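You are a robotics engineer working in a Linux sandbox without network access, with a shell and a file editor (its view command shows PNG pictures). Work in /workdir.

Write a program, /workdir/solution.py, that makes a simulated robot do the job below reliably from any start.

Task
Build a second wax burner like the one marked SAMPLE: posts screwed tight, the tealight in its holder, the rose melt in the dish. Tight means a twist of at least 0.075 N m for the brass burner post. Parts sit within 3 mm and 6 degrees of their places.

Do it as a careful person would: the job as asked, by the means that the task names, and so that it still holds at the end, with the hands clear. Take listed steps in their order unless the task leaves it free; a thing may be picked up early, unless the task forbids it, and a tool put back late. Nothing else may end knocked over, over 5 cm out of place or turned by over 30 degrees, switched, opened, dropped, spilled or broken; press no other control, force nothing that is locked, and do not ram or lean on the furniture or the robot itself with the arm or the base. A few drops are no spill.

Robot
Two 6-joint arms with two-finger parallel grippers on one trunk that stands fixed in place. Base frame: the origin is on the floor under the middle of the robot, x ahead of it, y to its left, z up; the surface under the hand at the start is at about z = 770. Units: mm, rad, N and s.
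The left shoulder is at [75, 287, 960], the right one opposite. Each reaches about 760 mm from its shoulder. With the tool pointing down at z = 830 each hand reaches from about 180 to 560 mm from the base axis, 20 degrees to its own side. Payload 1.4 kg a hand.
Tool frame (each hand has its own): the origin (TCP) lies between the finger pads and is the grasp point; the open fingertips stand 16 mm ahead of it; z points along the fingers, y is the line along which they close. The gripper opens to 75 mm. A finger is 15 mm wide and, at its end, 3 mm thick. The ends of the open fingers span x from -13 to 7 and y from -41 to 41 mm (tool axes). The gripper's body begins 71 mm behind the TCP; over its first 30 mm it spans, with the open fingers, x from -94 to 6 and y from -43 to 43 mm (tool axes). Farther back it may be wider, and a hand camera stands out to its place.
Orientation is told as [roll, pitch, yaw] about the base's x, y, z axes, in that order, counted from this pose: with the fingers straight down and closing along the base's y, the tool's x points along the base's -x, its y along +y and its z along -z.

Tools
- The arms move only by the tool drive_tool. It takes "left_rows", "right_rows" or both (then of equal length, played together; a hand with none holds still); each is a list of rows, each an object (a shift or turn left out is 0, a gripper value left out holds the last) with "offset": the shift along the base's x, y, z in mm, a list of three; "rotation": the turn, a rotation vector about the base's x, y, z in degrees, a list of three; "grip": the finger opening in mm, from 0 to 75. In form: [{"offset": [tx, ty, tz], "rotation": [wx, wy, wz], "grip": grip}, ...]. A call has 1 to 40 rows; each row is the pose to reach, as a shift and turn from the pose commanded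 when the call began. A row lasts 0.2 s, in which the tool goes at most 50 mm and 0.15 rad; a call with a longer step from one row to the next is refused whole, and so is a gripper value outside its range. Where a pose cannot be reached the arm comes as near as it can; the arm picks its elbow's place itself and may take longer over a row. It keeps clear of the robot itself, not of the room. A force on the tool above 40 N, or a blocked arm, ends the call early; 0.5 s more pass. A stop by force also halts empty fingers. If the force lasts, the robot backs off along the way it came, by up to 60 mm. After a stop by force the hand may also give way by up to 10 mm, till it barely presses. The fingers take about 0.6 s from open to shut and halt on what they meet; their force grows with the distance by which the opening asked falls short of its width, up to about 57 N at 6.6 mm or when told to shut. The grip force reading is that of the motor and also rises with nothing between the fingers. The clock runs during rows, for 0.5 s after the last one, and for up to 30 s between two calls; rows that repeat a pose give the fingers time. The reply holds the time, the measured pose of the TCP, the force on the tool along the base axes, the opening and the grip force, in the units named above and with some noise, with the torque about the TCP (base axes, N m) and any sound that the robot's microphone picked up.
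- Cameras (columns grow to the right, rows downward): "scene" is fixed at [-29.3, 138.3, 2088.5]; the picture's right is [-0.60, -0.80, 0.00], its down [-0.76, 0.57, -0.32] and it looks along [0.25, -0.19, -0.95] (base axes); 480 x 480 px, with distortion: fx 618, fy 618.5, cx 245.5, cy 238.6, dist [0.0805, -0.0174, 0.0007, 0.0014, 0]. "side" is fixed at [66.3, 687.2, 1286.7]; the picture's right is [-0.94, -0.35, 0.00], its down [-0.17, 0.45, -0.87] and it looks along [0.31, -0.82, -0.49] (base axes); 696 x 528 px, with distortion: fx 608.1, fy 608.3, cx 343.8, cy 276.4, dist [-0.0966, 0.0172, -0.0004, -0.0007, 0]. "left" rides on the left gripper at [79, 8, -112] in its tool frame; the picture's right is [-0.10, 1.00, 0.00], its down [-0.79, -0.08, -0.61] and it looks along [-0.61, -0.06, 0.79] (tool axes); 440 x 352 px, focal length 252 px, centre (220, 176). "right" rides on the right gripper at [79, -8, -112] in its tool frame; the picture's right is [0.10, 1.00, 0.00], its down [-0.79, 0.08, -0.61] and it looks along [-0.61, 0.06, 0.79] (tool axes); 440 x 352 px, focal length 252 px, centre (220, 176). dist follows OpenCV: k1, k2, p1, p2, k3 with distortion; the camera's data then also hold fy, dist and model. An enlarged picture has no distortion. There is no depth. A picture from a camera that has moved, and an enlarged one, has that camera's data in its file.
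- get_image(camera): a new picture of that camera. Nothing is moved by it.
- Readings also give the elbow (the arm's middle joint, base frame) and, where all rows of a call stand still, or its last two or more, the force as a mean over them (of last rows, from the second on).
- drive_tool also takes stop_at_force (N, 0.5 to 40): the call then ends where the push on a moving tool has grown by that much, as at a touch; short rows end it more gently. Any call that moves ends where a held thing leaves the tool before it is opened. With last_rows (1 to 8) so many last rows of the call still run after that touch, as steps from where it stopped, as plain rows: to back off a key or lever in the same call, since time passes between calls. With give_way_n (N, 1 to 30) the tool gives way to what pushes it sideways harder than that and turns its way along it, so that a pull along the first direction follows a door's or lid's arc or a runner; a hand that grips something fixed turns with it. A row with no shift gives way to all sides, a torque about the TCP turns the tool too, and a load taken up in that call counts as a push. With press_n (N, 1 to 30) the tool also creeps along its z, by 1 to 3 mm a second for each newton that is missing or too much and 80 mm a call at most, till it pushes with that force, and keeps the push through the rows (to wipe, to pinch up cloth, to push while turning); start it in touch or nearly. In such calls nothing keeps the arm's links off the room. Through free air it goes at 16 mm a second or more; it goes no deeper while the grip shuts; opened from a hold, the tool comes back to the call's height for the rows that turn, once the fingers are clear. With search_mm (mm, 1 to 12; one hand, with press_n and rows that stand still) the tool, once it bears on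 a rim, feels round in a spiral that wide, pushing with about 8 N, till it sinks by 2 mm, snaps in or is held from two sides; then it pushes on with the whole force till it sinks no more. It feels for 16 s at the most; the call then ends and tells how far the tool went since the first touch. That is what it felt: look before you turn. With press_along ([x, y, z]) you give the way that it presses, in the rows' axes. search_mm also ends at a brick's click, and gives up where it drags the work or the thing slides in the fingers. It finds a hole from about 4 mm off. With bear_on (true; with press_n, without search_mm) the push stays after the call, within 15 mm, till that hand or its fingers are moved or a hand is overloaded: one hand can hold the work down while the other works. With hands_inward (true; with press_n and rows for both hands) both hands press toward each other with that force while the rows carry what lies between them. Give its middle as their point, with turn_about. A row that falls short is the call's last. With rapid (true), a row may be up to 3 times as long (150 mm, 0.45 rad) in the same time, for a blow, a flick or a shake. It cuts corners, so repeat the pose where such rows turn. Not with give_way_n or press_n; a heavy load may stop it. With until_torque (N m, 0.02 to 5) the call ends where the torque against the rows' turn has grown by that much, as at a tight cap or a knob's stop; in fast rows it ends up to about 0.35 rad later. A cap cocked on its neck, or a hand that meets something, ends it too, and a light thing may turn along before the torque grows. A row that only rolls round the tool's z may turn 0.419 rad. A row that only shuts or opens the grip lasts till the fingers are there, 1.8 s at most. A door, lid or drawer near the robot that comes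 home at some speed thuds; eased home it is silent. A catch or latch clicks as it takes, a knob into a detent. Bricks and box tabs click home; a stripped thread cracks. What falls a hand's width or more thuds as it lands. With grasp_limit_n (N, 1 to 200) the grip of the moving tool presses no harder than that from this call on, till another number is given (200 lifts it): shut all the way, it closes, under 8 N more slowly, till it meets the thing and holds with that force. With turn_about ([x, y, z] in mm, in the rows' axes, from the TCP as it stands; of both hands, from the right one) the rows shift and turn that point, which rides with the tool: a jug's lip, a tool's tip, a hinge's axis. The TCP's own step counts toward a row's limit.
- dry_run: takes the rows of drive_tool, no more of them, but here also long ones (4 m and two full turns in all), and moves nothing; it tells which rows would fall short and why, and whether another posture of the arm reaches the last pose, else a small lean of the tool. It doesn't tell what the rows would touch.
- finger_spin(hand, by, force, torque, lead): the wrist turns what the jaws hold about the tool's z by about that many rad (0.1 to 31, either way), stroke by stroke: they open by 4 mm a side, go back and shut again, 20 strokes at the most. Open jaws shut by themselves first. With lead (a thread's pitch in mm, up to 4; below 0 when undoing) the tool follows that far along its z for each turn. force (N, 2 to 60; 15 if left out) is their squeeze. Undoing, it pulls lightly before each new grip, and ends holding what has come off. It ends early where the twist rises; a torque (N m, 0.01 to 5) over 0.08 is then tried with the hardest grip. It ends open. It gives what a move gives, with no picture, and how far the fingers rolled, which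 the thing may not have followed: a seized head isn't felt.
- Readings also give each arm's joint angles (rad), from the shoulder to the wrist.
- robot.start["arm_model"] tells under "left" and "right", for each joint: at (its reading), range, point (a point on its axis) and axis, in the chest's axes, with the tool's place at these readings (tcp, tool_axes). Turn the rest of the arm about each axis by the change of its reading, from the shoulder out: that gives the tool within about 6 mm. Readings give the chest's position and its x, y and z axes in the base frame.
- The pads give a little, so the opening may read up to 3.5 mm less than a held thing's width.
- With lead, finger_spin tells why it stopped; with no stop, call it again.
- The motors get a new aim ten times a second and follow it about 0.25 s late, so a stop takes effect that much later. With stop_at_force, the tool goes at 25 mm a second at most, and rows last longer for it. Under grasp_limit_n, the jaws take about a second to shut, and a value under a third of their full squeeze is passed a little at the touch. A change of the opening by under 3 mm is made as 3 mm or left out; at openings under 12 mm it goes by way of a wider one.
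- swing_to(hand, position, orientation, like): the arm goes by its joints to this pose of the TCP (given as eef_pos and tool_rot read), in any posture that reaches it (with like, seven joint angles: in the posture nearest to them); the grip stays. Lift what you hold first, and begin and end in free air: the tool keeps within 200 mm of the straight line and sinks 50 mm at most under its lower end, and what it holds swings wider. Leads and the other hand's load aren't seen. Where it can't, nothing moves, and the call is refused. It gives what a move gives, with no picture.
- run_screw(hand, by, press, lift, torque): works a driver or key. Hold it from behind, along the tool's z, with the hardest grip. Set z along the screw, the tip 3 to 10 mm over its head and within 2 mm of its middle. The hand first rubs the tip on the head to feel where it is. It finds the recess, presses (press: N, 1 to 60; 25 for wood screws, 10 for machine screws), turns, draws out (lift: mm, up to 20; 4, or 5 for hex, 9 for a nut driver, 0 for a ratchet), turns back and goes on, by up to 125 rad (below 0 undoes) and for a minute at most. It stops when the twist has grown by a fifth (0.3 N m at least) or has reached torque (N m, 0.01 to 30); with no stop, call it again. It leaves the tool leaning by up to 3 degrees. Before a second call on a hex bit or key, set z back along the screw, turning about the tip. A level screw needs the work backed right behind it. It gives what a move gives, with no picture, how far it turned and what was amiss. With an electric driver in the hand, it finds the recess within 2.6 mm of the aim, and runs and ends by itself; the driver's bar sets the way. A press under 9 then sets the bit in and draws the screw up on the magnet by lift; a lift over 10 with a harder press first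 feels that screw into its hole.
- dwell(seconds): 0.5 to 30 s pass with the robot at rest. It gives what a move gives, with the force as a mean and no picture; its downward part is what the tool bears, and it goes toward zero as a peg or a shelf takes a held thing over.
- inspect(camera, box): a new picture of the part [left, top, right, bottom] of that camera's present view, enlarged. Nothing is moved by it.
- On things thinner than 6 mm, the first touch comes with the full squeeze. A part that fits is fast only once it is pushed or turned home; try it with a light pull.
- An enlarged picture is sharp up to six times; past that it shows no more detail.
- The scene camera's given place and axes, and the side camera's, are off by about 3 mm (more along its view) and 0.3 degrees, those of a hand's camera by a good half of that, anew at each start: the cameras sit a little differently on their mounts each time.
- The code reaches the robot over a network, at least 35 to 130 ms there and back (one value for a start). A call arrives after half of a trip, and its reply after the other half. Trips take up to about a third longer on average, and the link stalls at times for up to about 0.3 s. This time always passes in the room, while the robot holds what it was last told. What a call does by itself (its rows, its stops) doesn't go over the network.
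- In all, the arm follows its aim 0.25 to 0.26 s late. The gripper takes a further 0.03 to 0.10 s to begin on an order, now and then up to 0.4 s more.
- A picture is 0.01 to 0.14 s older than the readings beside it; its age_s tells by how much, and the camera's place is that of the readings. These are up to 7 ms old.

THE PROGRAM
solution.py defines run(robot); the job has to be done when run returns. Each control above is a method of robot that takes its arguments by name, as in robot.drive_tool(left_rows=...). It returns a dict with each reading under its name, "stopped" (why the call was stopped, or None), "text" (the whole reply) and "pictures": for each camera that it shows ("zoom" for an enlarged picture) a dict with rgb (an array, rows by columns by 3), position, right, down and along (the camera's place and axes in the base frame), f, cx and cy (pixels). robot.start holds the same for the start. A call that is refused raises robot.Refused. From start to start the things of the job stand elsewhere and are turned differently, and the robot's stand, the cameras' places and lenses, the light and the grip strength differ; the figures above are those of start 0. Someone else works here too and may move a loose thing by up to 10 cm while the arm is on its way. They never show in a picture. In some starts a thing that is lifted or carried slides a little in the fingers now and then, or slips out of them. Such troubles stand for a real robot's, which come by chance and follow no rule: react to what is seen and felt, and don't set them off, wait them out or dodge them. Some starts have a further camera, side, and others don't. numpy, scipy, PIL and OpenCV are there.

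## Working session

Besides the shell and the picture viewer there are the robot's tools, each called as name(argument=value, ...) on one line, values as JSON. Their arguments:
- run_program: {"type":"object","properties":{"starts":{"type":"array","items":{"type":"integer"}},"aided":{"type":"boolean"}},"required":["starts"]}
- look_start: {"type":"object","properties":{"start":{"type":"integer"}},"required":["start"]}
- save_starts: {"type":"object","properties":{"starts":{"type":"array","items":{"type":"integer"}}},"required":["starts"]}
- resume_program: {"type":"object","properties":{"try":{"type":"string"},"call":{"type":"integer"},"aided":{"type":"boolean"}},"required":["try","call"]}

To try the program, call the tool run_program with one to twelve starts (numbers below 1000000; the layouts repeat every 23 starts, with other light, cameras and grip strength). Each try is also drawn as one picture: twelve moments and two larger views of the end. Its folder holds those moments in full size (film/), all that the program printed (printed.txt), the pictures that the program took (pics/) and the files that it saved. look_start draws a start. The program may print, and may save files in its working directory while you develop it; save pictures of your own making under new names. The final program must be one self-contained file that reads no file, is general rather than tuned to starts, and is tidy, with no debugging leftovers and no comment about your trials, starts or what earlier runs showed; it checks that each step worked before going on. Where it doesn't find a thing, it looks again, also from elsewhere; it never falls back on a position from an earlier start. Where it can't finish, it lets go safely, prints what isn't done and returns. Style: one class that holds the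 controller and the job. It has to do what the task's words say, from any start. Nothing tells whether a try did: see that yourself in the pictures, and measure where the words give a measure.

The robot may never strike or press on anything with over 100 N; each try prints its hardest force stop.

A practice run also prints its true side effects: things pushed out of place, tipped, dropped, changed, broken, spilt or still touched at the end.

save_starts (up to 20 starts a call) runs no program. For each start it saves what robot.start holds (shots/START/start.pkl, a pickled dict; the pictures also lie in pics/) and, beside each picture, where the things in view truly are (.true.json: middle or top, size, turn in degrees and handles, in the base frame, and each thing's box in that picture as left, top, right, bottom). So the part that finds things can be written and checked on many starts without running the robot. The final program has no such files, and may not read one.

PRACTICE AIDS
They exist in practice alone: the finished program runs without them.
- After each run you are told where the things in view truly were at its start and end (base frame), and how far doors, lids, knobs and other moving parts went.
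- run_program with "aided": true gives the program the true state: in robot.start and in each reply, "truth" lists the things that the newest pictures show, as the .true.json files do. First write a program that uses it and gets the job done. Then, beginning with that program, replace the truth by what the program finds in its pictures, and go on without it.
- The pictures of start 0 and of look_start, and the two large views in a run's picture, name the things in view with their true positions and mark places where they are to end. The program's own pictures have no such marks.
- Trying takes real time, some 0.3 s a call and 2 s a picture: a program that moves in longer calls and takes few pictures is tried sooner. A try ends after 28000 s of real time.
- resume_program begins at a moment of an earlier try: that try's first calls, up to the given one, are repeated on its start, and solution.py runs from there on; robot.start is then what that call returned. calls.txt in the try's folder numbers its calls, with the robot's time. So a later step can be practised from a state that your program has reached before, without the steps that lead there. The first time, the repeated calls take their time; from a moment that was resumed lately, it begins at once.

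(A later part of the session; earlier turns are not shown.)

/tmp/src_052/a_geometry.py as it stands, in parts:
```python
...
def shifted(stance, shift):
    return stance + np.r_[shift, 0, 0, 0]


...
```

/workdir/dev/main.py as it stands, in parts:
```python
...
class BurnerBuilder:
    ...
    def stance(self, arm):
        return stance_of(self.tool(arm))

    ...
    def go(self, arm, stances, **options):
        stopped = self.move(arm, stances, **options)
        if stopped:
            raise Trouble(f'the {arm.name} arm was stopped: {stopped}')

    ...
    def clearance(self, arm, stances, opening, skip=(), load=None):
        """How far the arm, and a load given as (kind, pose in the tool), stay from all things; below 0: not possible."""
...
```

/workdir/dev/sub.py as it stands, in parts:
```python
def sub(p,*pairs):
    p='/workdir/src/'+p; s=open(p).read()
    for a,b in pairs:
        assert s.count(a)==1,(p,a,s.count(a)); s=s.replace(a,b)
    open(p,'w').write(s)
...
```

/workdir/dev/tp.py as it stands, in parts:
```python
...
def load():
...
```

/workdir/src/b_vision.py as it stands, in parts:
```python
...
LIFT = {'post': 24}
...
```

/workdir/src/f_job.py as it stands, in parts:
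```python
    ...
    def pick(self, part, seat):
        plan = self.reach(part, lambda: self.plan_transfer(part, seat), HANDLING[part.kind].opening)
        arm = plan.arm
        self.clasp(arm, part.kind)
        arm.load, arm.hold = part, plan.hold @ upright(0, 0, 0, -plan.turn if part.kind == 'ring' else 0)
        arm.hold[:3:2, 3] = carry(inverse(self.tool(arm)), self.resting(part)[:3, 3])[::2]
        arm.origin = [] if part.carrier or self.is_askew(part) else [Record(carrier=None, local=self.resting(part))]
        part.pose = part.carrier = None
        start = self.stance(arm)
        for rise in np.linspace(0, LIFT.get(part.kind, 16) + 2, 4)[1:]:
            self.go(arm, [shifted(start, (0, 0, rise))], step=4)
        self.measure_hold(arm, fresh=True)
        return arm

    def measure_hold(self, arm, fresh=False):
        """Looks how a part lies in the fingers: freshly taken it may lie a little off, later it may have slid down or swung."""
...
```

```bash
cd /workdir; cat src/e_planning.py; sed -n 1,150p src/b_vision.py
```

```text
    # ------------------------------------------------------------ planning

    @staticmethod
    def hold_of(kind, tilt, height, side=0, toppled=False):
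        """A part's pose in the tool's frame when the hand takes it upright at heading 0."""
        tool = frames([0, 0, 0, 0, tilt, 0])
        if kind == 'post':
            pinch = (-2, 0, 13) if toppled else (0, 0, 2)
        else:
            pinch = (0, 0, 9) if toppled else (min(4, 0.15 * tilt), 0, 15)
        tool[:3, 3] = [0, 43.7 * side, height] - tool[:3, :3] @ pinch
        return inverse(tool)

    def holds(self, kind, far=False, toppled=False):
        """The ways to hold a part, and a small cost for each."""
        heights, tilts = HANDLING[kind].heights, HANDLING[kind].tilts
        tilts = LYING_TILTS if toppled else tilts + tuple(tilt for tilt in FAR_TILTS * far if not 0 <= tilt <= max(tilts))
        choices = list(product(tilts, heights, (1, -1) if kind == 'ring' else (0,)))
        return (np.array([self.hold_of(kind, *choice, toppled) for choice in choices]),
                np.array([0.6 * tilts.index(tilt) + heights.index(height) for tilt, height, _ in choices]))

    @staticmethod
    def stances_at(frame, turns, holds):
        """The hand's stances at a part's pose, for each hold and each turn about the part's axis."""
        tools = frame @ np.array([upright(0, 0, 0, turn) for turn in turns]) @ np.linalg.inv(holds)[:, None]
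        return np.array([[stance_of(tool) for tool in row] for row in tools])

    def least_room(self, arm, stances, shifts, opening, skip, slack=0):
        """For each stance the least clearance over some shifts of it, counted up to ROOMY."""
        room = np.full(stances.shape[:-1], ROOMY)
        for shift in shifts:
            able = room >= CRAMPED
            if able.any():
                moved = stances + np.concatenate([np.broadcast_to(shift, (*room.shape, 3)), np.zeros((*room.shape, 3))], -1)
                room[able] = np.minimum(room[able], self.clearance(arm, moved[able], opening, skip) + slack)
        return room

    def merit(self, arm, stances, room):
        """How good stances are: roomy, facing away from the shoulder, level, and unlike those that have led to trouble."""
        ahead = np.degrees(np.arctan2(stances[..., 1] - 300 * arm.side, stances[..., 0] - 60))
        merits = np.where(room >= CRAMPED, room - np.abs(wrap(stances[..., 3] - ahead)) / 40 - np.abs(stances[..., 5]) / 8, -np.inf)
        for stance in [stance for one, stance in self.setbacks if one is arm]:
            merits = merits - 8 * np.exp(-np.sum(((stances - stance) / [80, 80, 150, 35, 15, 30]) ** 2, -1))
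        return merits

    def outlook(self, arm, stances, point):
        """A merit for how much of the base the hand's camera shows, with no other post in the way of a point."""
        cameras = frames(stances) @ arm.eye
        local = (carry(self.base.pose, circle(64, 20)) - cameras[..., None, :3, 3]) @ cameras[..., :3, :3]
        merits = 10 * np.all(np.abs(local[..., :2]) < [0.85, 0.68] * local[..., 2:], -1).mean(-1)
        posts = [self.bulk(part)[0] for part in self.riders(self.base) if part.kind == 'post' and gap(part.pose, pose(point)) > 20]
        if posts:
            eyes = cameras[..., :3, 3].reshape(-1, 3)
            lines = np.concatenate([np.linspace(eyes, point + [0, 0, rise], 14, axis=1) for rise in (0, 40)], 1)
            merits += distances(np.dstack([lines, 0 * lines[..., 0]]), posts).clip(0, 14).reshape(merits.shape) - 14
        return merits - 10

    def names_under(self, thing):
        return [thing.carrier.name, *self.names_under(thing.carrier)] if thing.carrier else []

    def approaches(self, arm, stances, opening, part):
        """For each grasping stance, the merit of the best way to it, and that way as the shift to its start."""
        skip = {'counter', part.name, *self.names_under(part)}
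        there = self.least_room(arm, stances, [(0, 0, 0), (0, 0, LIFT.get(part.kind, 16))], opening, skip)
        able = there >= CRAMPED
        merits, ways = np.full(there.shape, -np.inf), np.zeros((*there.shape, 3))
        for cost, (back, rise) in enumerate(((0, 48), (0, 80), (35, 38), (60, 60), (60, 14), (105, 14))):
            way = [0, 0, rise] - back * unit(stances[able][:, 3])
            room = np.minimum(self.least_room(arm, stances[able], [way / 3, way * 2 / 3], opening, skip),
                              self.least_room(arm, stances[able], [way], opening, {'counter'}))
            unseen = sum(self.screened(arm, stances[able] + np.c_[share * way, 0 * way], part) for share in (1, 0.4))
            merit = self.merit(arm, stances[able], np.minimum(room, there[able])) - 0.7 * cost - 6 * unseen
            ways[able] = np.where((merit > merits[able])[:, None], way, ways[able])
            merits[able] = np.maximum(merit, merits[able])
        return merits, ways

    def descents(self, arm, part, seat, turns, holds, slack=0):
        """For each hold and turn, the merit of the straight way down to where a part is let go."""
        stances, skip = self.stances_at(self.place_of(seat), turns, holds), {'counter', part.name, *self.names_under(seat)}
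        rises = np.linspace([self.drop_height(part.kind, hold, seat) for hold in holds], self.stages(part.kind, seat)[0], 5)
        room = self.least_room(arm, stances, rises[..., None, None] * [0, 0, 1], HANDLING[part.kind].width + RELEASE, skip, slack)
        merits = self.merit(arm, stances, room)
        if 'base' in skip and part.kind in ('post', 'tealight'):
            merits += self.outlook(arm, shifted(stances, (0, 0, 25)), self.place_of(seat)[:3, 3])
        return merits

    def turn_to_put(self, arm, seat):
        """The best turn at which to put a held part in a seat; None if it cannot be put there as it is held."""
        kind = arm.load.kind
        if seat.carrier and 180 - lean_of(arm.hold) > max(HANDLING[kind].tilts) + 6:
            return None
        turns = TURNS[::12] if kind == 'ring' and seat.carrier else np.arange(0, 360, 5)
        merits = self.descents(arm, arm.load, seat, turns, righted(arm.hold)[None], 2)[0]
        return turns[np.argmax(merits)] if np.isfinite(merits.max()) else None

    @staticmethod
    def drop_height(kind, hold, seat):
        """How far above its seat a held part has to stay so that the fingertips touch nothing."""
        surround = HANDLING[kind].surround if seat.carrier else 0
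        return max(0, surround + 1 - carry(inverse(hold), FINGERTIPS)[:, 2].min())

    @staticmethod
    def stages(kind, seat):
        return HANDLING[kind].stages if seat.carrier else (30, 8)

    @staticmethod
    def place_of(seat):
        """A seat is a pose on a carrier, or on the counter if it has none."""
        return seat.carrier.pose @ seat.local if seat.carrier else seat.local

    @staticmethod
    def best_grasp(arm, holds, merits, ways, **details):
        """The plan for the best of an arm's grasps, given the merit and the approach for each hold and turn."""
        hold, turn = np.unravel_index(np.argmax(merits), merits.shape)
        return Record(arm=arm, hold=holds[hold], turn=TURNS[turn], way=ways[hold, turn], merit=merits[hold, turn], **details)

    @staticmethod
    def best_plan(plans):
        return max((plan for plan in plans if np.isfinite(plan.merit)), key=lambda plan: plan.merit, default=None)

    def plan_transfer(self, part, seat, start=None):
        """The best arm, hold, turn and approach with which to take a part and put it in its seat; None if there is none."""
        own, plans = part.pose, []
        start = self.resting(part) if start is None else start
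        if lean_of(start) > 50 and seat.carrier:
            return None
        holds, costs = self.holds(part.kind, not seat.carrier, lean_of(start) > 50)
        costs += [20 * self.drop_height(part.kind, hold, part) for hold in holds]
        part.pose, picks = start, self.stances_at(start, TURNS, holds)
        for arm in self.arms:
            put = self.descents(arm, part, seat, TURNS, holds, 0 if seat.carrier else -5)
            if part.kind == 'ring' and seat.carrier:
                put = np.tile(put.reshape(len(holds), 3, -1).max(1), 3)
            else:
                put = put.max(1, keepdims=True)
            if np.isfinite(put.max()):
                pick, ways = self.approaches(arm, picks, HANDLING[part.kind].opening, part)
                plans.append(self.best_grasp(arm, holds, pick + put - costs[:, None], ways))
        part.pose = own
        return self.best_plan(plans)

    def plan_nudge(self, part, along, opening):
        """The best grasp from above round a part in its seat, with the fingers closing along a direction."""
        holds, costs = self.holds(part.kind)
        stances, plans = self.stances_at(self.resting(part), TURNS, holds), []
        across = np.abs(unit(stances[..., 3]) @ along) / np.linalg.norm(along)
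        for arm in self.arms:
            merits, ways = self.approaches(arm, stances, opening, part)
            merits = np.where(ways[..., 2] > 30, merits - 4 * costs[:, None] - 30 * across, -np.inf)
            plans.append(self.best_grasp(arm, holds, merits, ways))
        return self.best_plan(plans)

    def free_seats(self, part, near, toppled=False):
        """Seats on the bare counter, away from all things and from the base's way; roomy ones near some poses first."""
        model = SHAPES[part.kind]
        radius = max(model.radius, toppled * model.height / 2)
        low, high = self.counter[0] + radius + 15, self.counter[1] - [170, 120]
        spots = grid(*(high - low) / 2 - 10, 20) + [*(low + high) / 2, TABLE + 5]
        way = [prism(pose(place), TABLE + 100, 90) for place in np.linspace(self.base.pose[:3, 3], self.work[:3, 3], 9)]
        room = distances(np.c_[spots, np.full(len(spots), radius)][:, None], self.obstacles({'counter', part.name}) + way)
        room = np.minimum(room, spots[:, 0] - low[0] + 11)
        costs = sum(np.sum((spots - frame[:3, 3]) ** 2, 1) for frame in near) + (10 * (45 - room).clip(0)) ** 2
        chosen = []
        for number in np.argsort(costs):
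            if room[number] > 20 and all(np.linalg.norm(spots[number] - other) > 45 for other in chosen):
                chosen.append(spots[number])
        if toppled:
            places = [lying(x, y, TABLE + model.radius, yaw) @ pose((0, 0, -model.height / 2))
                      for x, y, _ in chosen[:8] for yaw in (90, -90, 45, -45)]
        else:
            places = [upright(x, y) for x, y, _ in chosen[:18]]
        return [Record(carrier=None, local=place) for place in places]

    def plan_stop(self, part, near, onward, least):
        """A seat on the counter to which a part can be taken, and on from there to another seat, if any, with a least merit.

        A toppled part that cannot be stood up as it lies is first laid down another way round.
        """
        def merit(*transfer):
            plan = self.plan_transfer(part, *transfer)
            return plan.merit if plan else -np.inf

        seats = self.free_seats(part, near)
        for wanted in (max(least, FAIR), least):
            for seat in seats:
                if (onward is None or merit(onward, seat.local) > wanted) and merit(seat) > wanted:
                    return seat
        for seat in self.free_seats(part, near, True) if seats and lean_of(part.pose) > 50 else ():
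            if merit(seat) > least and any(merit(other, seat.local) > least for other in seats[:3]):
                return seat
        return None

    def blockers(self, spot):
        """The things that are too near to a spot for working on the base there, or that lie on its way to it."""
        way = np.linspace(self.base.pose[:3, 3], spot, 12) + [0, 0, 5]
        balls = np.c_[way, np.r_[50, np.full(10, 70), 100]][None]
        return [part for part in self.parts.values() if part is not self.base and part.carrier is None
                and part.pose is not None and distances(balls, self.bulk(part))[0] < 0]

    def is_hemmed_in(self, part):
        """Whether a loose part will be hard to take once the burner stands at its full height."""
        if part.kind not in SEATS or part.carrier or gap(part.pose, self.base.pose) > 200:
            return False
        holds, costs = self.holds(part.kind, True)
        picks = self.stances_at(self.resting(part), TURNS, holds)
        self.furniture['burner'] = prism(self.base.pose, TABLE + 129, 62)
        merits = [self.approaches(arm, picks, HANDLING[part.kind].opening, part)[0] - costs[:, None] for arm in self.arms]
        del self.furniture['burner']
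        return np.max(merits) < 3

    def choose_work_spot(self):
        """A place for the base where a hand can go straight down between the posts, whichever way they stand."""
        spots = grid(80, 240, 20) + [self.counter[0, 0] + 160, 20, TABLE]
        spots = np.vstack([spots, [*self.base.pose[:2, 3], TABLE]])
        skip = set(self.parts) - {'sample'} | {'counter'}

        def room(arm, tilt, rises):
            stances = np.array([[[*spot, heading, tilt, 0] for heading in range(-180, 180, 20)] for spot in spots])
            return self.least_room(arm, stances, [(0, 0, rise) for rise in rises], 45, skip).clip(0)

        straight = np.max([room(arm, 3, (45, 100, 160)) for arm in self.arms], 0).reshape(-1, 3, 6).max(1).min(1)
        slanted = np.min([room(arm, 25, (40, 110, 190)).max(1) for arm in self.arms], 0)
        apart = np.linalg.norm(spots[:, None] - spots, axis=2)
        nearby = np.exp(-(apart / 30) ** 2)
        costs = (10 * (ROOMY - straight) + nearby @ (ROOMY - straight) * 20 / nearby.sum(1) + 3 * (ROOMY - slanted)
                 + 0.15 * apart[-1] + 15 * (apart[-1] > 0))
        for number, spot in enumerate(spots):
            costs[number] += sum(400 if part.kind in FOOTPRINTS else 25 for part in self.blockers(spot))
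            costs[number] += sum(max(0, 150 - gap(pose(spot), post.pose)) for post in self.riders(self.parts['block']))
        return upright(*spots[np.argmin(costs), :2])

    def plan_drag(self, shift):
        """The best grasp of a stud by which to pull the base along a shift."""
        (holds, costs), plans = self.holds('stud'), []
        for arm, (x, y) in product(self.arms, STUDS):
            local = upright(x, y, SEATS['post'][1])
            stances = self.stances_at(self.base.pose @ local, TURNS, holds)
            merits, ways = self.approaches(arm, stances, HANDLING['stud'].opening, self.base)
            room = self.least_room(arm, stances, [shift / 3, shift * 2 / 3, shift, shift + [0, 0, 30]], 20, {'counter', 'base'})
            leading = self.base.pose[:2, :2] @ (x, y) @ shift[:2] / np.linalg.norm(shift) / 46
            merits += self.merit(arm, stances, room) - costs[:, None] + 20 * leading
            plan = self.best_grasp(arm, holds, merits, ways)
            plan.hold, plan.turn = plan.hold @ inverse(local @ upright(0, 0, 0, plan.turn)), 0
            plans.append(plan)
        return self.best_plan(plans)

    def plan_strokes(self, post):
        """The arm, hold and approach that allow the longest clockwise stroke round a post."""
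        holds = np.array([self.hold_of('post', tilt, 74) for tilt in (12, 22, 2, 32, 42)])
        stances, plans = self.stances_at(self.resting(post), TURNS, holds), []
        for arm in self.arms:
            starts, ways = self.approaches(arm, stances, HANDLING['post'].opening, post)
            room = self.least_room(arm, stances, [(0, 0, 0), (0, 0, 30)], HANDLING['post'].opening, {post.name, 'base'})
            starts += self.outlook(arm, stances, post.pose[:3, 3])
            for steps in range(4, 15):
                swept = np.array([np.roll(self.merit(arm, stances, room), step, 1) for step in range(steps + 1)])
                merits = starts / 2 + swept.min(0) + 0.9 * steps - np.arange(len(holds))[:, None]
                plans.append(self.best_grasp(arm, holds, merits, ways, stroke=10 * steps))
        return self.best_plan(plans)

# ---------------------------------------------------------------- the parts

def shape(radius, height, rims=(), walls=(), lines=(), solids=(), paint=(), around=(), ragged=False, foot=None, fuzz=0.12):
    """What a thing looks like, in its own frame.

    rims: circles (x, y, z, r); walls: upright cylinders (x, y, r, low, high); lines: pairs of points;
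    solids: tubes (x, y, inner r, r, low, high) that hide what is behind them;
    paint: pairs of a tone and points that have it; around: points that lack the first tone;
    ragged: it is known by its rough silhouette; foot: the name of a shape that then places it more exactly;
    fuzz: how far its seen radius may be off.
    """
    return Record(radius=radius, height=height, rims=list(rims), walls=list(walls), lines=list(lines),
                  solids=list(solids), paint=list(paint), around=np.array(around, float), ragged=ragged, foot=foot, fuzz=fuzz)


def circle(radius, z, count=12, x=0.0, y=0.0):
    return [x, y, z] + radius * unit(np.linspace(0, 360, count, endpoint=False))


def circles(*rings):
    return np.vstack([circle(*ring) for ring in rings])


def box(xs, ys, zs):
    return np.array(list(product(xs, ys, zs)), float)


def rectangle(half_x, half_y, z):
    corners = [(-half_x, -half_y, z), (half_x, -half_y, z), (half_x, half_y, z), (-half_x, half_y, z)]
    return list(zip(corners, corners[1:] + corners[:1]))


def joined(model, additions):
    """A shape together with others, each given with its upright pose in the first one's frame."""
    result = shape(**vars(model))
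    for other, frame in additions:
        def moved(x, y):
            return carry(frame, (x, y, 0))[:2]

        lift = frame[2, 3]
        result.rims += [(*moved(x, y), z + lift, radius) for x, y, z, radius in other.rims if not other.ragged]
        result.walls += [(*moved(x, y), radius, low + lift, high + lift) for x, y, radius, low, high in other.walls]
        result.solids += [(*moved(x, y), *radii, low + lift, high + lift) for x, y, *radii, low, high in other.solids]
        result.paint += [(tone, carry(frame, points)) for tone, points in other.paint]
        result.height = max(result.height, other.height + lift)
    return result


# Mean and spread of (brightness, red over green, green over blue), as logarithms relative to the counter's wood.
TONES = {
    'slate': ((-0.55, -0.20, -0.29), (0.28, 0.06, 0.08)),
    'teal': ((-0.45, -0.80, -0.28), (0.45, 0.25, 0.12)),
    'white': ((0.15, -0.18, -0.23), (0.30, 0.06, 0.07)),
    'wax': ((-0.50, 0.29, 0.38), (0.40, 0.09, 0.14)),
    'brass': ((-0.55, 0.20, 0.70), (0.35, 0.08, 0.17)),
    'walnut': ((-0.60, 0.13, 0.03), (0.22, 0.05, 0.09)),
    'pale': ((0.05, 0.02, 0.09), (0.25, 0.05, 0.06)),
}
STUDS = circle(46, 0, 3)[:, :2]
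SHAPES = {
    'base': shape(64, 29, rims=[(0, 0, 19, 64), (0, 0, 1.5, 64), (0, 0, 19.4, 25.6)],
                  solids=[(0, 0, 26, 64, 1.5, 19)],
                  paint=[('slate', circles((58, 20), (64, 9), (33, 20, 8), (10, 18, 4)))], around=circle(80, 10)),
    'holder': shape(24, 14, rims=[(0, 0, 13.8, 23.9), (0, 0, 14, 21), (0, 0, 0.3, 23.8)],
                    solids=[(0, 0, 21, 23.8, 0.3, 13.8), (0, 0, 0, 23.8, 0.3, 5)],
                    paint=[('teal', circles((22, 14), (24, 7), (10, 14, 6)))], around=circles((33, 7), (30, 17))),
    'tealight': shape(19, 16, rims=[(0, 0, 16.1, 18.7), (0, 0, 0, 18.9)], walls=[(0, 0, 18.9, 2, 14)],
                      solids=[(0, 0, 0, 18.7, 0, 16)], fuzz=0.35,
                      paint=[('white', circles((14, 16), (7, 16, 6)))], around=circle(28, 18)),
    'post': shape(7.5, 96, rims=[(0, 0, 84.5, 7.5), (0, 0, 0.3, 7.5)], walls=[(0, 0, 7.5, 2, 83), (0, 0, 3.3, 86, 91)],
                  solids=[(0, 0, 0, 7.5, 0.3, 84.5), (0, 0, 0, 3.3, 84, 93)],
                  paint=[('brass', np.vstack([circle(7.5, z, 5) for z in range(5, 80, 14)]))], around=circle(5, -11, 5)),
    'post foot': shape(7.5, 12, rims=[(0, 0, 0.3, 7.5)], walls=[(0, 0, 7.5, 2, 12)], solids=[(0, 0, 0, 7.5, 0.3, 84.5)],
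                       paint=[('brass', circles((7.5, 3, 16), (7.5, 8, 16)))], around=circles((7.5, -3, 16), (7.5, -7, 16))),
    'ring': shape(60, 11, rims=[(0, 0, 11, 59.9), (0, 0, 0.3, 59.9), (0, 0, 11, 29.45), (0, 0, 0.3, 27.45)]
                  + [(x, y, 11, 4.3) for x, y in STUDS], solids=[(0, 0, 29.4, 59.9, 0.3, 11), (0, 0, 27.45, 59.9, 0.3, 9)],
                  paint=[('pale', circles((55, 11), (35, 11, 8)))]),
    'dish': shape(31.5, 24, rims=[(0, 0, 24, 31.25), (0, 0, 24, 28.15), (0, 0, 12.1, 30.9), (0, 0, 0, 22)],
                  solids=[(0, 0, 28.15, 30.9, 12.1, 24), (0, 0, 0, 22, 0, 4), (0, 0, 24, 26, 6, 12.1)],
                  paint=[('teal', circles((29.5, 24), (31, 16), (16, 24, 6)))], around=circle(41, 20)),
    'rose': shape(17, 34, rims=[(0, 0, 0, 14.5), (0, 0, 10, 15.8), (0, 0, 21, 16.4), (0, 0, 28, 13.2), (0, 0, 33.5, 6)],
                  solids=[(0, 0, 0, 13, 1, 26)], ragged=True, foot='rose foot', fuzz=0.6,
                  paint=[('wax', circles((14.3, 5, 8), (14.3, 18, 8), (8, 28, 6)))], around=circle(27, 18)),
    'rose foot': shape(14.5, 6, rims=[(0, 0, 1, 14.5)], walls=[(0, 0, 14.5, 1.5, 4)], fuzz=0.3,
                       solids=[(0, 0, 0, 14.4, 1, 5), (0, 0, 0, 15.8, 9, 26)]),
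    'block': shape(90, 22, lines=rectangle(85, 30, 22) + rectangle(85, 30, 0.5),
                   solids=[(x, 0, 9.4, 30, 0, 22) for x in (-55, 0, 55)]
                   + [(x, y, 0, 12, 0, 22) for x in (-73, -27, 27, 73) for y in (-18, 18)],
                   paint=[('walnut', box((-76, -40, -20, 20, 40, 76), (-22, 0, 22), [22]))]),
    'stud': shape(3, 29, rims=[(0, 0, 20, 3.05), (0, 0, 28.6, 2)], walls=[(0, 0, 3, 21, 27.5)], solids=[(0, 0, 0, 3, 20, 27.6)]),
    'hole': shape(4.5, 11, rims=[(0, 0, 11, 4.3)]),
    'fingers': shape(0, 0, fuzz=1e-4, lines=[[(x, side * y, z) for x, y, z in line] for side in (1, -1) for line in (
        ((-10.6, 37.5, 10), (-34.4, 37.5, -25)), ((6, 40.7, 10), (6, 43.9, -8)), ((6, 45.4, -14), (6, 57.1, -42)))]),
}
# Where each part belongs: the part that carries it, and the height of its foot there.
SEATS = {'holder': ('base', 16.0), 'post': ('base', 20.0), 'tealight': ('holder', 5.0), 'ring': ('base', 105.0),
         'dish': ('ring', -0.4), 'rose': ('dish', 4.0)}
THREAD, PITCH, STUD_TOP = 4.0, 1.0, 28.6
# How each part is handled. opening: of the fingers before they take it; width: between them; force: their squeeze;
# heights: above its foot, where they may take it; tilts: of the hand; stages: the heights above its seat at which
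# the hand looks and corrects on the way down; sway: the height from which it circles, the depth to which it presses
# and the circle's radius; surround: the height of what stands round it in its seat. The first choices are the best.
HANDLING = {kind: Record(**dict(zip(('opening', 'width', 'force', 'heights', 'tilts', 'stages', 'sway', 'surround'), values)))
            for kind, values in {
                'holder': (68, 48, 25, (7, 11), (20, 10, 30, 0, 40), (40, 13), (8, 5, 2.5), 4),
                'post': (36, 15, 57, (60, 42, 78), (30, 20, 40, 10, 50), (31, 18), (8, 7, 2.5), 0),
                'tealight': (58, 38, 6, (11.5,), (6, 2, 12), (112, 50, 17), None, 11),
                'ring': (50, 32.5, 25, (3.7,), (0, 10, 20, 30, 40), (38, 18), (13, 3, 2), 0),
                'dish': (75, 62, 18, (15,), (20, 10, 30, 0, 40), (40, 16), (6, 3, 2), 11.4),
                'rose': (45, 31, 6, (16, 19), (15, 5, 25, 35), (45, 12), None, 0),
                'stud': (24, 5.7, 57, (3.5,), (30, 20, 40, 10), (), None, 0)}.items()}
# Further tilts, only for putting a part on the counter: to fetch it from an awkward place, and to turn it up or round if it lies.
FAR_TILTS, LYING_TILTS = (25, 40, 47, 53, -12, -24), (62, 54, 70, 115, -65, -85, 135, -45)
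LIFT = {'post': 24}
RELEASE = 9
TIGHT = 0.12
TURNS = np.arange(0, 360, 10)
CRAMPED, ROOMY, FAIR = 3.0, 16.0, 17.0
FOOTPRINTS = {'block': (85, 30), 'sample': (80, 70)}
BLOCK_HOLES = [upright(x, 0, 6) for x in (-55, 0, 55)]
SHAPES['rose head'] = shape(**{**vars(SHAPES['rose']), 'foot': None,
                               'rims': [(0, 0, 10, 15), (0, 0, 21, 16.4), (0, 0, 28.5, 13.6), (0, 0, 33.5, 6.5)]})
SHAPES['base'] = joined(SHAPES['base'], [(SHAPES['stud'], upright(x, y, 0)) for x, y in STUDS])
SHAPES['sample'] = joined(shape(105, 151, paint=[('white', box([-72], (-38, -12, 12, 38), (12, 34)))]), [
    (SHAPES['base'], upright(11, 0, 6)), (SHAPES['holder'], upright(11, 0, 22)), (SHAPES['ring'], upright(11, 0, 111)),
    (SHAPES['dish'], upright(11, 0, 110)), *[(SHAPES['post'], upright(11 + x, y, 26)) for x, y in STUDS]])


def outline(model, eye):
    """Points on a shape's edges as seen from eye, and the edges' directions there."""
    points, ways = [], []
    for x, y, z, radius in model.rims:
        count = 48 if model.ragged else max(24, int(1.6 * radius))
        points.append(circle(radius, z, count, x, y))
        ways.append(np.cross([0, 0, 1], circle(1, 0, count)))
    lines = list(model.lines)
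    for (x, y, radius, low, high), side in product(model.walls, (1, -1)):
        away = max(np.hypot(eye[0] - x, eye[1] - y), radius)
        foot = [x, y, 0] + radius * unit(np.degrees(np.arctan2(eye[1] - y, eye[0] - x) + side * np.arccos(radius / away)))
        lines.append((foot + [0, 0, low], foot + [0, 0, high]))
    for one, other in np.array(lines, float):
        length = np.linalg.norm(other - one)
        points.append(np.linspace(one, other, int(np.clip(length / 2.5, 5, 40))))
        ways.append(np.tile((other - one) / length, (len(points[-1]), 1)))
    points, ways = np.vstack(points), np.vstack(ways)
    if model.ragged:
        rays = (points - eye) @ np.linalg.svd([eye])[2].T
        outer = np.sort(cv2.convexHull(np.float32(rays[:, 1:] / rays[:, :1]) * 100, returnPoints=False).ravel())
        return points[outer], ways[outer]
```

```bash
cd /workdir; sed -n 1,135p src/a_geometry.py; cat dev/sub.py; cat dev/mk; cat dev/lg
```

```text
"""Builds a wax burner like the sample: posts, tealight, ring, dish and rose melt.

Lengths are in mm. A pose is a 4 x 4 matrix. A stance is a hand's pose written as
(x, y, z, heading, tilt, bank), the angles in degrees; a positive tilt points the
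fingers forward along the heading. A part's pose has its origin in the middle of its foot.
"""
from itertools import product
from types import SimpleNamespace as Record

import cv2
import numpy as np
from scipy.ndimage import binary_fill_holes
from scipy.optimize import least_squares
from scipy.sparse import coo_matrix
from scipy.sparse.csgraph import dijkstra
from scipy.spatial import cKDTree
from scipy.spatial.transform import Rotation

TABLE = 770.0
SIDES = {'left': 1, 'right': -1}
DOWN = np.diag([-1.0, 1.0, -1.0])


class Trouble(Exception):
    """A step that did not work out."""


# ---------------------------------------------------------------- poses

def pose(place=(0, 0, 0), turn=(0, 0, 0)):
    """The pose with this origin and this rotation vector or matrix."""
    turn = np.asarray(turn, float)
    result = np.eye(4)
    result[:3, :3] = turn if turn.ndim == 2 else cv2.Rodrigues(turn)[0]
    result[:3, 3] = place
    return result


def upright(x, y, z=TABLE, yaw=0.0):
    return pose((x, y, z), (0, 0, np.radians(yaw)))


def lying(x, y, z, yaw, lean=90.0):
    """The pose of a part on its side, with its top toward the yaw."""
    return upright(x, y, z, yaw) @ pose(turn=(0, np.radians(lean), 0))


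def levelled(frame, z):
    return upright(*frame[:2, 3], z, yaw_of(frame))


def inverse(frame):
    return pose(-frame[:3, :3].T @ frame[:3, 3], frame[:3, :3].T)


def carry(frame, points):
    return np.asarray(points, float) @ frame[:3, :3].T + frame[:3, 3]


def twist(frame):
    """A pose as six numbers: its origin and its rotation vector."""
    return np.r_[frame[:3, 3], Rotation.from_matrix(frame[:3, :3]).as_rotvec()]


def yaw_of(frame):
    return np.degrees(np.arctan2(frame[1, 0], frame[0, 0]))


def lean_of(frame):
    return np.degrees(np.arccos(np.clip(frame[2, 2], -1, 1)))


def wrap(angle, period=360):
    return (angle + period / 2) % period - period / 2


def unit(heading):
    return np.stack([np.cos(np.radians(heading)), np.sin(np.radians(heading)), 0 * np.asarray(heading)], -1)


def gap(one, other):
    """The level distance between two poses."""
    return np.linalg.norm(one[:2, 3] - other[:2, 3])


def sighted_miss(eye, point, goal):
    """Where a point seems to lie from a goal if it is at the goal's height, and how that changes per mm of height."""
    ray = (point - eye) / (point[2] - eye[2])
    return point - goal - ray * (point - goal)[2], ray


def frames(stances):
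    stances = np.asarray(stances, float)
    flat = stances.reshape(-1, 6)
    result = np.tile(np.eye(4), (len(flat), 1, 1))
    result[:, :3, :3] = Rotation.from_euler('ZYX', flat[:, 3:] * [1, -1, 1], degrees=True).as_matrix() @ DOWN
    result[:, :3, 3] = flat[:, :3]
    return result.reshape(stances.shape[:-1] + (4, 4))


def stance_of(frame):
    return np.r_[frame[:3, 3], Rotation.from_matrix(frame[:3, :3] @ DOWN).as_euler('ZYX', degrees=True) * [1, -1, 1]]


def shifted(stance, shift):
    return stance + np.r_[shift, 0, 0, 0]


def between(stances, step, turn):
    """Stances along the line through the given ones, at most so many mm and degrees apart."""
    result = []
    for one, other in zip(stances, stances[1:]):
        way = other - one
        count = int(max(np.linalg.norm(way[:3]) / step, np.linalg.norm(way[3:]) / turn)) + 1
        result.extend(one + way * (i + 1) / count for i in range(count))
    return np.array(result)


def cheapest_way(places, costs, first, last, spacing):
    """The numbers of the places of a lattice along which the way costs least; None if all ways are barred."""
    pairs = cKDTree(places).query_pairs(1.8 * spacing, output_type='ndarray')
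    pairs = pairs[np.isfinite(costs[pairs]).all(1)]
    weights = np.linalg.norm(places[pairs[:, 0]] - places[pairs[:, 1]], axis=1) * costs[pairs].sum(1)
    onward = dijkstra(coo_matrix((weights, pairs.T), (len(places),) * 2), False, last, True)[1]
    way = [first]
    while way[-1] not in (last, -9999):
        way.append(onward[way[-1]])
    return way if way[-1] == last else None


def sway(top, depth, radius):
    """Shifts that go round a small circle while they sink from a height to a depth."""
    rows = np.arange(30)
    return (np.interp(rows, (0, 5, 24, 29), (0, radius, radius, 0))[:, None] * unit(60.0 * rows)
            + np.outer(np.interp(rows, (0, 24), (top, -depth)), (0, 0, 1)))
def sub(p,*pairs):
    p='/workdir/src/'+p; s=open(p).read()
    for a,b in pairs:
        assert s.count(a)==1,(p,a,s.count(a)); s=s.replace(a,b)
    open(p,'w').write(s)
def swap(p,a,b,new):
    """replaces from the start of a to the start of b"""
    p='/workdir/src/'+p; s=open(p).read(); assert s.count(a)==1,(a,s.count(a)); i=s.index(a); j=s.index(b,i) if b else len(s)
    open(p,'w').write(s[:i]+new+s[j:])
#!/bin/bash
# mk [hook]: builds solution.py from src, with an optional development hook appended
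cd /workdir; cat src/[a-z]_*.py > dev/main.py
if [ -n "$1" ]; then cat dev/main.py dev/hook.py $([ "$1" != hook ] && echo dev/$1.py) > solution.py; else cp dev/main.py solution.py; fi
python3 -m py_compile solution.py && wc -l solution.py
#!/bin/bash
# show the log of a run, compactly
sed -E "s/\{'name': '([a-z]+ )*([a-z]+)', 'centre': /<\2 /g; s/'size': \[[^]]*\], //g; s/'foot_top_z'/ft/g; s/, 'box': \[[^]]*\]//g; s/\.0([],])/\1/g; s/'//g; s/  +/ /g" $1/log.txt
```

```bash
cd /workdir/dev; cat > /tmp/e.py <<'E'
from sub import *
sub('f_job.py',("""        start = self.stance(arm)
        for rise in np.linspace(0, LIFT.get(part.kind, 16) + 2, 4)[1:]:
            self.go(arm, [shifted(start, (0, 0, rise))], step=4)
        self.measure_hold(arm, fresh=True)
        return arm
""","""        self.lift(arm)
        self.measure_hold(arm, fresh=True)
        return arm

    def lift(self, arm):
        \"\"\"Takes a part straight up; a post goes on as far as there is room, to be out of its hole even if it slides.\"\"\"
        start, kind = self.stance(arm), arm.load.kind
        rises = np.linspace(0, LIFT.get(kind, 16) + 2, 4)[1:]
        for rise in rises:
            self.go(arm, [shifted(start, (0, 0, rise))], step=4)
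        higher = [shifted(start, (0, 0, rises[-1] + more)) for more in range(5, 21, 5)]
        higher = list(takewhile(lambda stance: self.clearance(arm, [stance], arm.opening, {'block'})[0] > 8, higher))
        if kind == 'post' and higher:
            self.go(arm, higher[-1:], step=4)
"""))
sub('a_geometry.py',("from itertools import product","from itertools import product, takewhile"))
E
PYTHONPATH=. python3 /tmp/e.py; ./mk job; sed -n 1,80p job.py | head -120
```

```text
2215 solution.py
NAMES={'base':'slate burner base','ring':'wooden burner ring','dish':'melting dish','holder':'tealight holder','tealight':'tealight','rose':'wax rose melt','post':'brass burner post','block':'post block','sample':'sample wax burner'}
def brief(a):
    if isinstance(a,Record): return getattr(a,'name',None) or ('seat:'+(a.carrier.name if a.carrier else str(a.local[:2,3])) if hasattr(a,'local') else '')
    return a if isinstance(a,str) else ''
def instrument(j,spy):
    SPY.append(spy)
    def true_of(kind,P):
        T=[t for t in spy.truth or [] if t['name']==NAMES[kind]]
        if not T: return None
        t=min(T,key=lambda t:np.linalg.norm(P[:2,3]-t['centre'][:2])); m=carry(P,(0,0,SHAPES[kind].height/2))
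        return (m-t['centre']).round(1)
    def wrap_(name,after=None,quiet=False):
        f=getattr(j,name)
        def g(*a,**k):
            if not quiet: say(spy.calls,'%.0fs'%j.readings['clock'],name,*[brief(x) for x in a])
            try: r=f(*a,**k)
            except Exception as e:
                if not getattr(e,'said',0): say(spy.calls,'!!!',name,repr(e)[:260] if isinstance(e,(Trouble,j.robot.Refused)) else traceback.format_exc()); e.said=1
                raise
            if after: after(r,*a)
            return r
        setattr(j,name,g)
    def tag(t,guess=None):
        spy.shots[-1]['tag']=t; spy.shots[-1]['guess']=guess
    def rec(r,view,part,guesses,*a):
        tag(part.kind,guesses[0]); spy.shots[-1]['seen']=r
        say('  .',spy.calls,view.arm.name[0],part.name,'Mz',j.readings[view.arm.name+'_wrist_torque'][2],r and '%.2f %.2f %.2f'%(r.score,r.match,r.shown),r and true_of(part.kind,r.pose),r and '%.1f'%yaw_of(r.pose))
    def held(r,arm,*a):
        tag('held '+arm.load.kind,arm.hold); H=arm.hold; P=j.tool(arm)@H
        say('  h',spy.calls,arm.load.name,H[:3,3].round(1),'ax',H[:3,2].round(3),'m%.2f'%max(f.match for f in FITS[spy.calls]),'lean %.1f'%lean_of(P),true_of(arm.load.kind,P),'open',j.readings[arm.name+'_opening'])
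    def seat(r,arm,part): spy.shots[-1]['seat']=(part.name,part.pose@r if r is not None else part.pose); part.kind!='post' and tag(''); (part.kind!='post' or r is None) and say('  s',spy.calls,part.name,None if r is None else (r[:3,3].round(1),'%.1f'%lean_of(r)),true_of(part.kind,part.pose@r) if r is not None else '')
    def reached(r,part,*a): say('  plan',r.arm.name,j.stance(r.arm).round(0),r.way.round(0),'%.0f'%r.merit,getattr(r,'stroke',''))
    def settled(r,arm,goal,*a): say('  ~',spy.calls,'z%.0f'%goal[2],r.round(1),j.readings[arm.name+'_force'])
    def errs(r,*a): say('  cal',r,*[(x.errors/np.r_[[np.radians(1)]*6,1,1,1,[np.radians(1)]*2]).round(1) for x in j.arms])
    for n in ('learn_arms','draw_base_forward','install','mount_post','screw','pick','put','nudge','set_aside','let_go','search','spot_fallen'):
        if hasattr(j,n): wrap_(n,(lambda r,v,p:say('  fallen',spy.calls,p.pose is not None and (p.pose[:3,3].round(1),p.pose[:3,2].round(2),true_of(p.kind,p.pose)))) if n=='spot_fallen' else None)
    for n in ('persist','go','travel','take_stock'): wrap_(n,None,True)
    wrap_('calibrate',errs); wrap_('recognise',rec,True); wrap_('measure_hold',held,True); wrap_('measure_seat',seat,True); wrap_('reach',reached,True); wrap_('settle',settled,True)
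    def stud(r,arm,st,reach):
        v,top,ok=r; f=fit_(v,SHAPES['post'],v.tool@arm.hold,(1,1,3,1,2,.01),reach=3); foot=f.pose[:3,3]; ray=(foot-v.camera[:3,3])/(foot[2]-v.camera[2,3]); miss=foot-top-ray*(foot-top)[2]; sunk=miss[:2]@ray[:2]/(ray[:2]@ray[:2])
        spy.shots[-1]['things']=[('post',f.pose),('stud',pose(top-[0,0,STUD_TOP]))]; T=[t for t in spy.truth or [] if t['name']==NAMES['post']]
        say('  stud',spy.calls,'%.2f'%FIT[0].match,*([] if reach else ['sunk %.1f aside %.1f r %.1f'%(sunk,np.linalg.norm((miss-sunk*ray)[:2]),(foot-top)[2]),T and min(T,key=lambda t:np.linalg.norm(top[:2]-t['centre'][:2]))['centre'][2]-842]))
    wrap_('find_stud',stud,True)
    wrap_('move',lambda r,arm,*a:r and say('  STOP',spy.calls,r[:110],j.readings[arm.name+'_wrist_torque'],j.readings[arm.name+'_force']),True)
    for n in('lower','press_in'): wrap_(n,lambda r,arm,st,above:say('  lower',spy.calls,r,(j.stance(arm)-above(0))[:3].round(1),'drop %.1f'%j.drop_height(arm.load.kind,arm.hold,st),j.readings[arm.name+'_force']),True)
    wrap_('measure_thread',lambda r,*a:say('  left %.1f'%r),True)
    wrap_('sits',lambda r,p,*a:say('  sits',p.name,r),True)
    wrap_('clasp',lambda r,arm,kind:say('  clasp',spy.calls,kind,arm.opening),True)
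FIT=[None]; fit_=fit
FITS={}; SPY=[]
sighted_miss_=sighted_miss
def sighted_miss(eye,p,g):
    r=sighted_miss_(eye,p,g)
    if FIT[0] is not None and SPY[0].job.busy.load and SPY[0].job.busy.load.kind!='post':
        k=SPY[0].job.busy.load.kind; T=[t['centre'] for t in SPY[0].truth or [] if t['name']==NAMES[k]]; B=[t['centre'] for t in SPY[0].truth or [] if t['name']==NAMES['base']]
        say('  press',SPY[0].calls,'miss',r[0][:2].round(1),'off',(p-g).round(1),'m%.2f'%FIT[0].match,'true',T and B and np.array(T[0])-[*B[0][:2],0])
    return r
def print(*a): say('PRINT',*a); builtins.print(*a)
def fit(*a,**k): FIT[0]=fit_(*a,**k); FITS.setdefault(SPY[0].calls,[]).append(FIT[0]); return FIT[0]
def run(robot):
    spy=Spy(robot); j=spy.job=BurnerBuilder(spy); instrument(j,spy)
    try: j.build(); say('END',j.readings['clock'])
    except Exception: say(traceback.format_exc())
    spy.save()
def resumed(robot,run_,call):
    spy=Spy(robot); L=pickle.load(open(f'/workdir/runs/{run_}/shots.pkl','rb')); e=[e for e in L if e['call']<=call][-1]
    if 'left' not in robot.start['pictures']: robot.start['pictures']={n:robot.get_image(camera=n)['pictures'][n] for n in SIDES}
    j=spy.job=BurnerBuilder(spy); j.parts={n:Record(**vars(p)) for n,p in e['parts'].items()}
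    for p in j.parts.values(): p.carrier=p.carrier and j.parts[p.carrier]
    j.base=j.parts['base']; j.work=j.base.pose
    for a in j.arms:
        old=[x['arm'] for x in L if x['call']<=call and x['arm'].name==a.name][-1]
        for k in('errors','hold','woods','mount','eye'): setattr(a,k,getattr(old,k))
        a.load=old.load and j.parts[old.load]; a.opening=j.readings[a.name+'_opening']
    j.lay_out(); instrument(j,spy); return j,spy
```

```bash
cd /workdir/dev; cat > /tmp/e.py <<'E'
from sub import *
sub('f_job.py',("""        higher = [shifted(start, (0, 0, rises[-1] + more)) for more in range(5, 21, 5)]
        higher = list(takewhile(lambda stance: self.clearance(arm, [stance], arm.opening, {'block'})[0] > 8, higher))
        if kind == 'post' and higher:
            self.go(arm, higher[-1:], step=4)
""","""        if kind == 'post':
            higher = [shifted(start, (0, 0, rises[-1] + more)) for more in range(5, 21, 5)]
            higher = list(takewhile(lambda stance: self.clearance(arm, [stance], arm.opening, {'block'})[0] > 8, higher))
            if higher:
                self.go(arm, higher[-1:], step=4)
"""))
E
PYTHONPATH=. python3 /tmp/e.py; ./mk job
```

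```text
2216 solution.py
```

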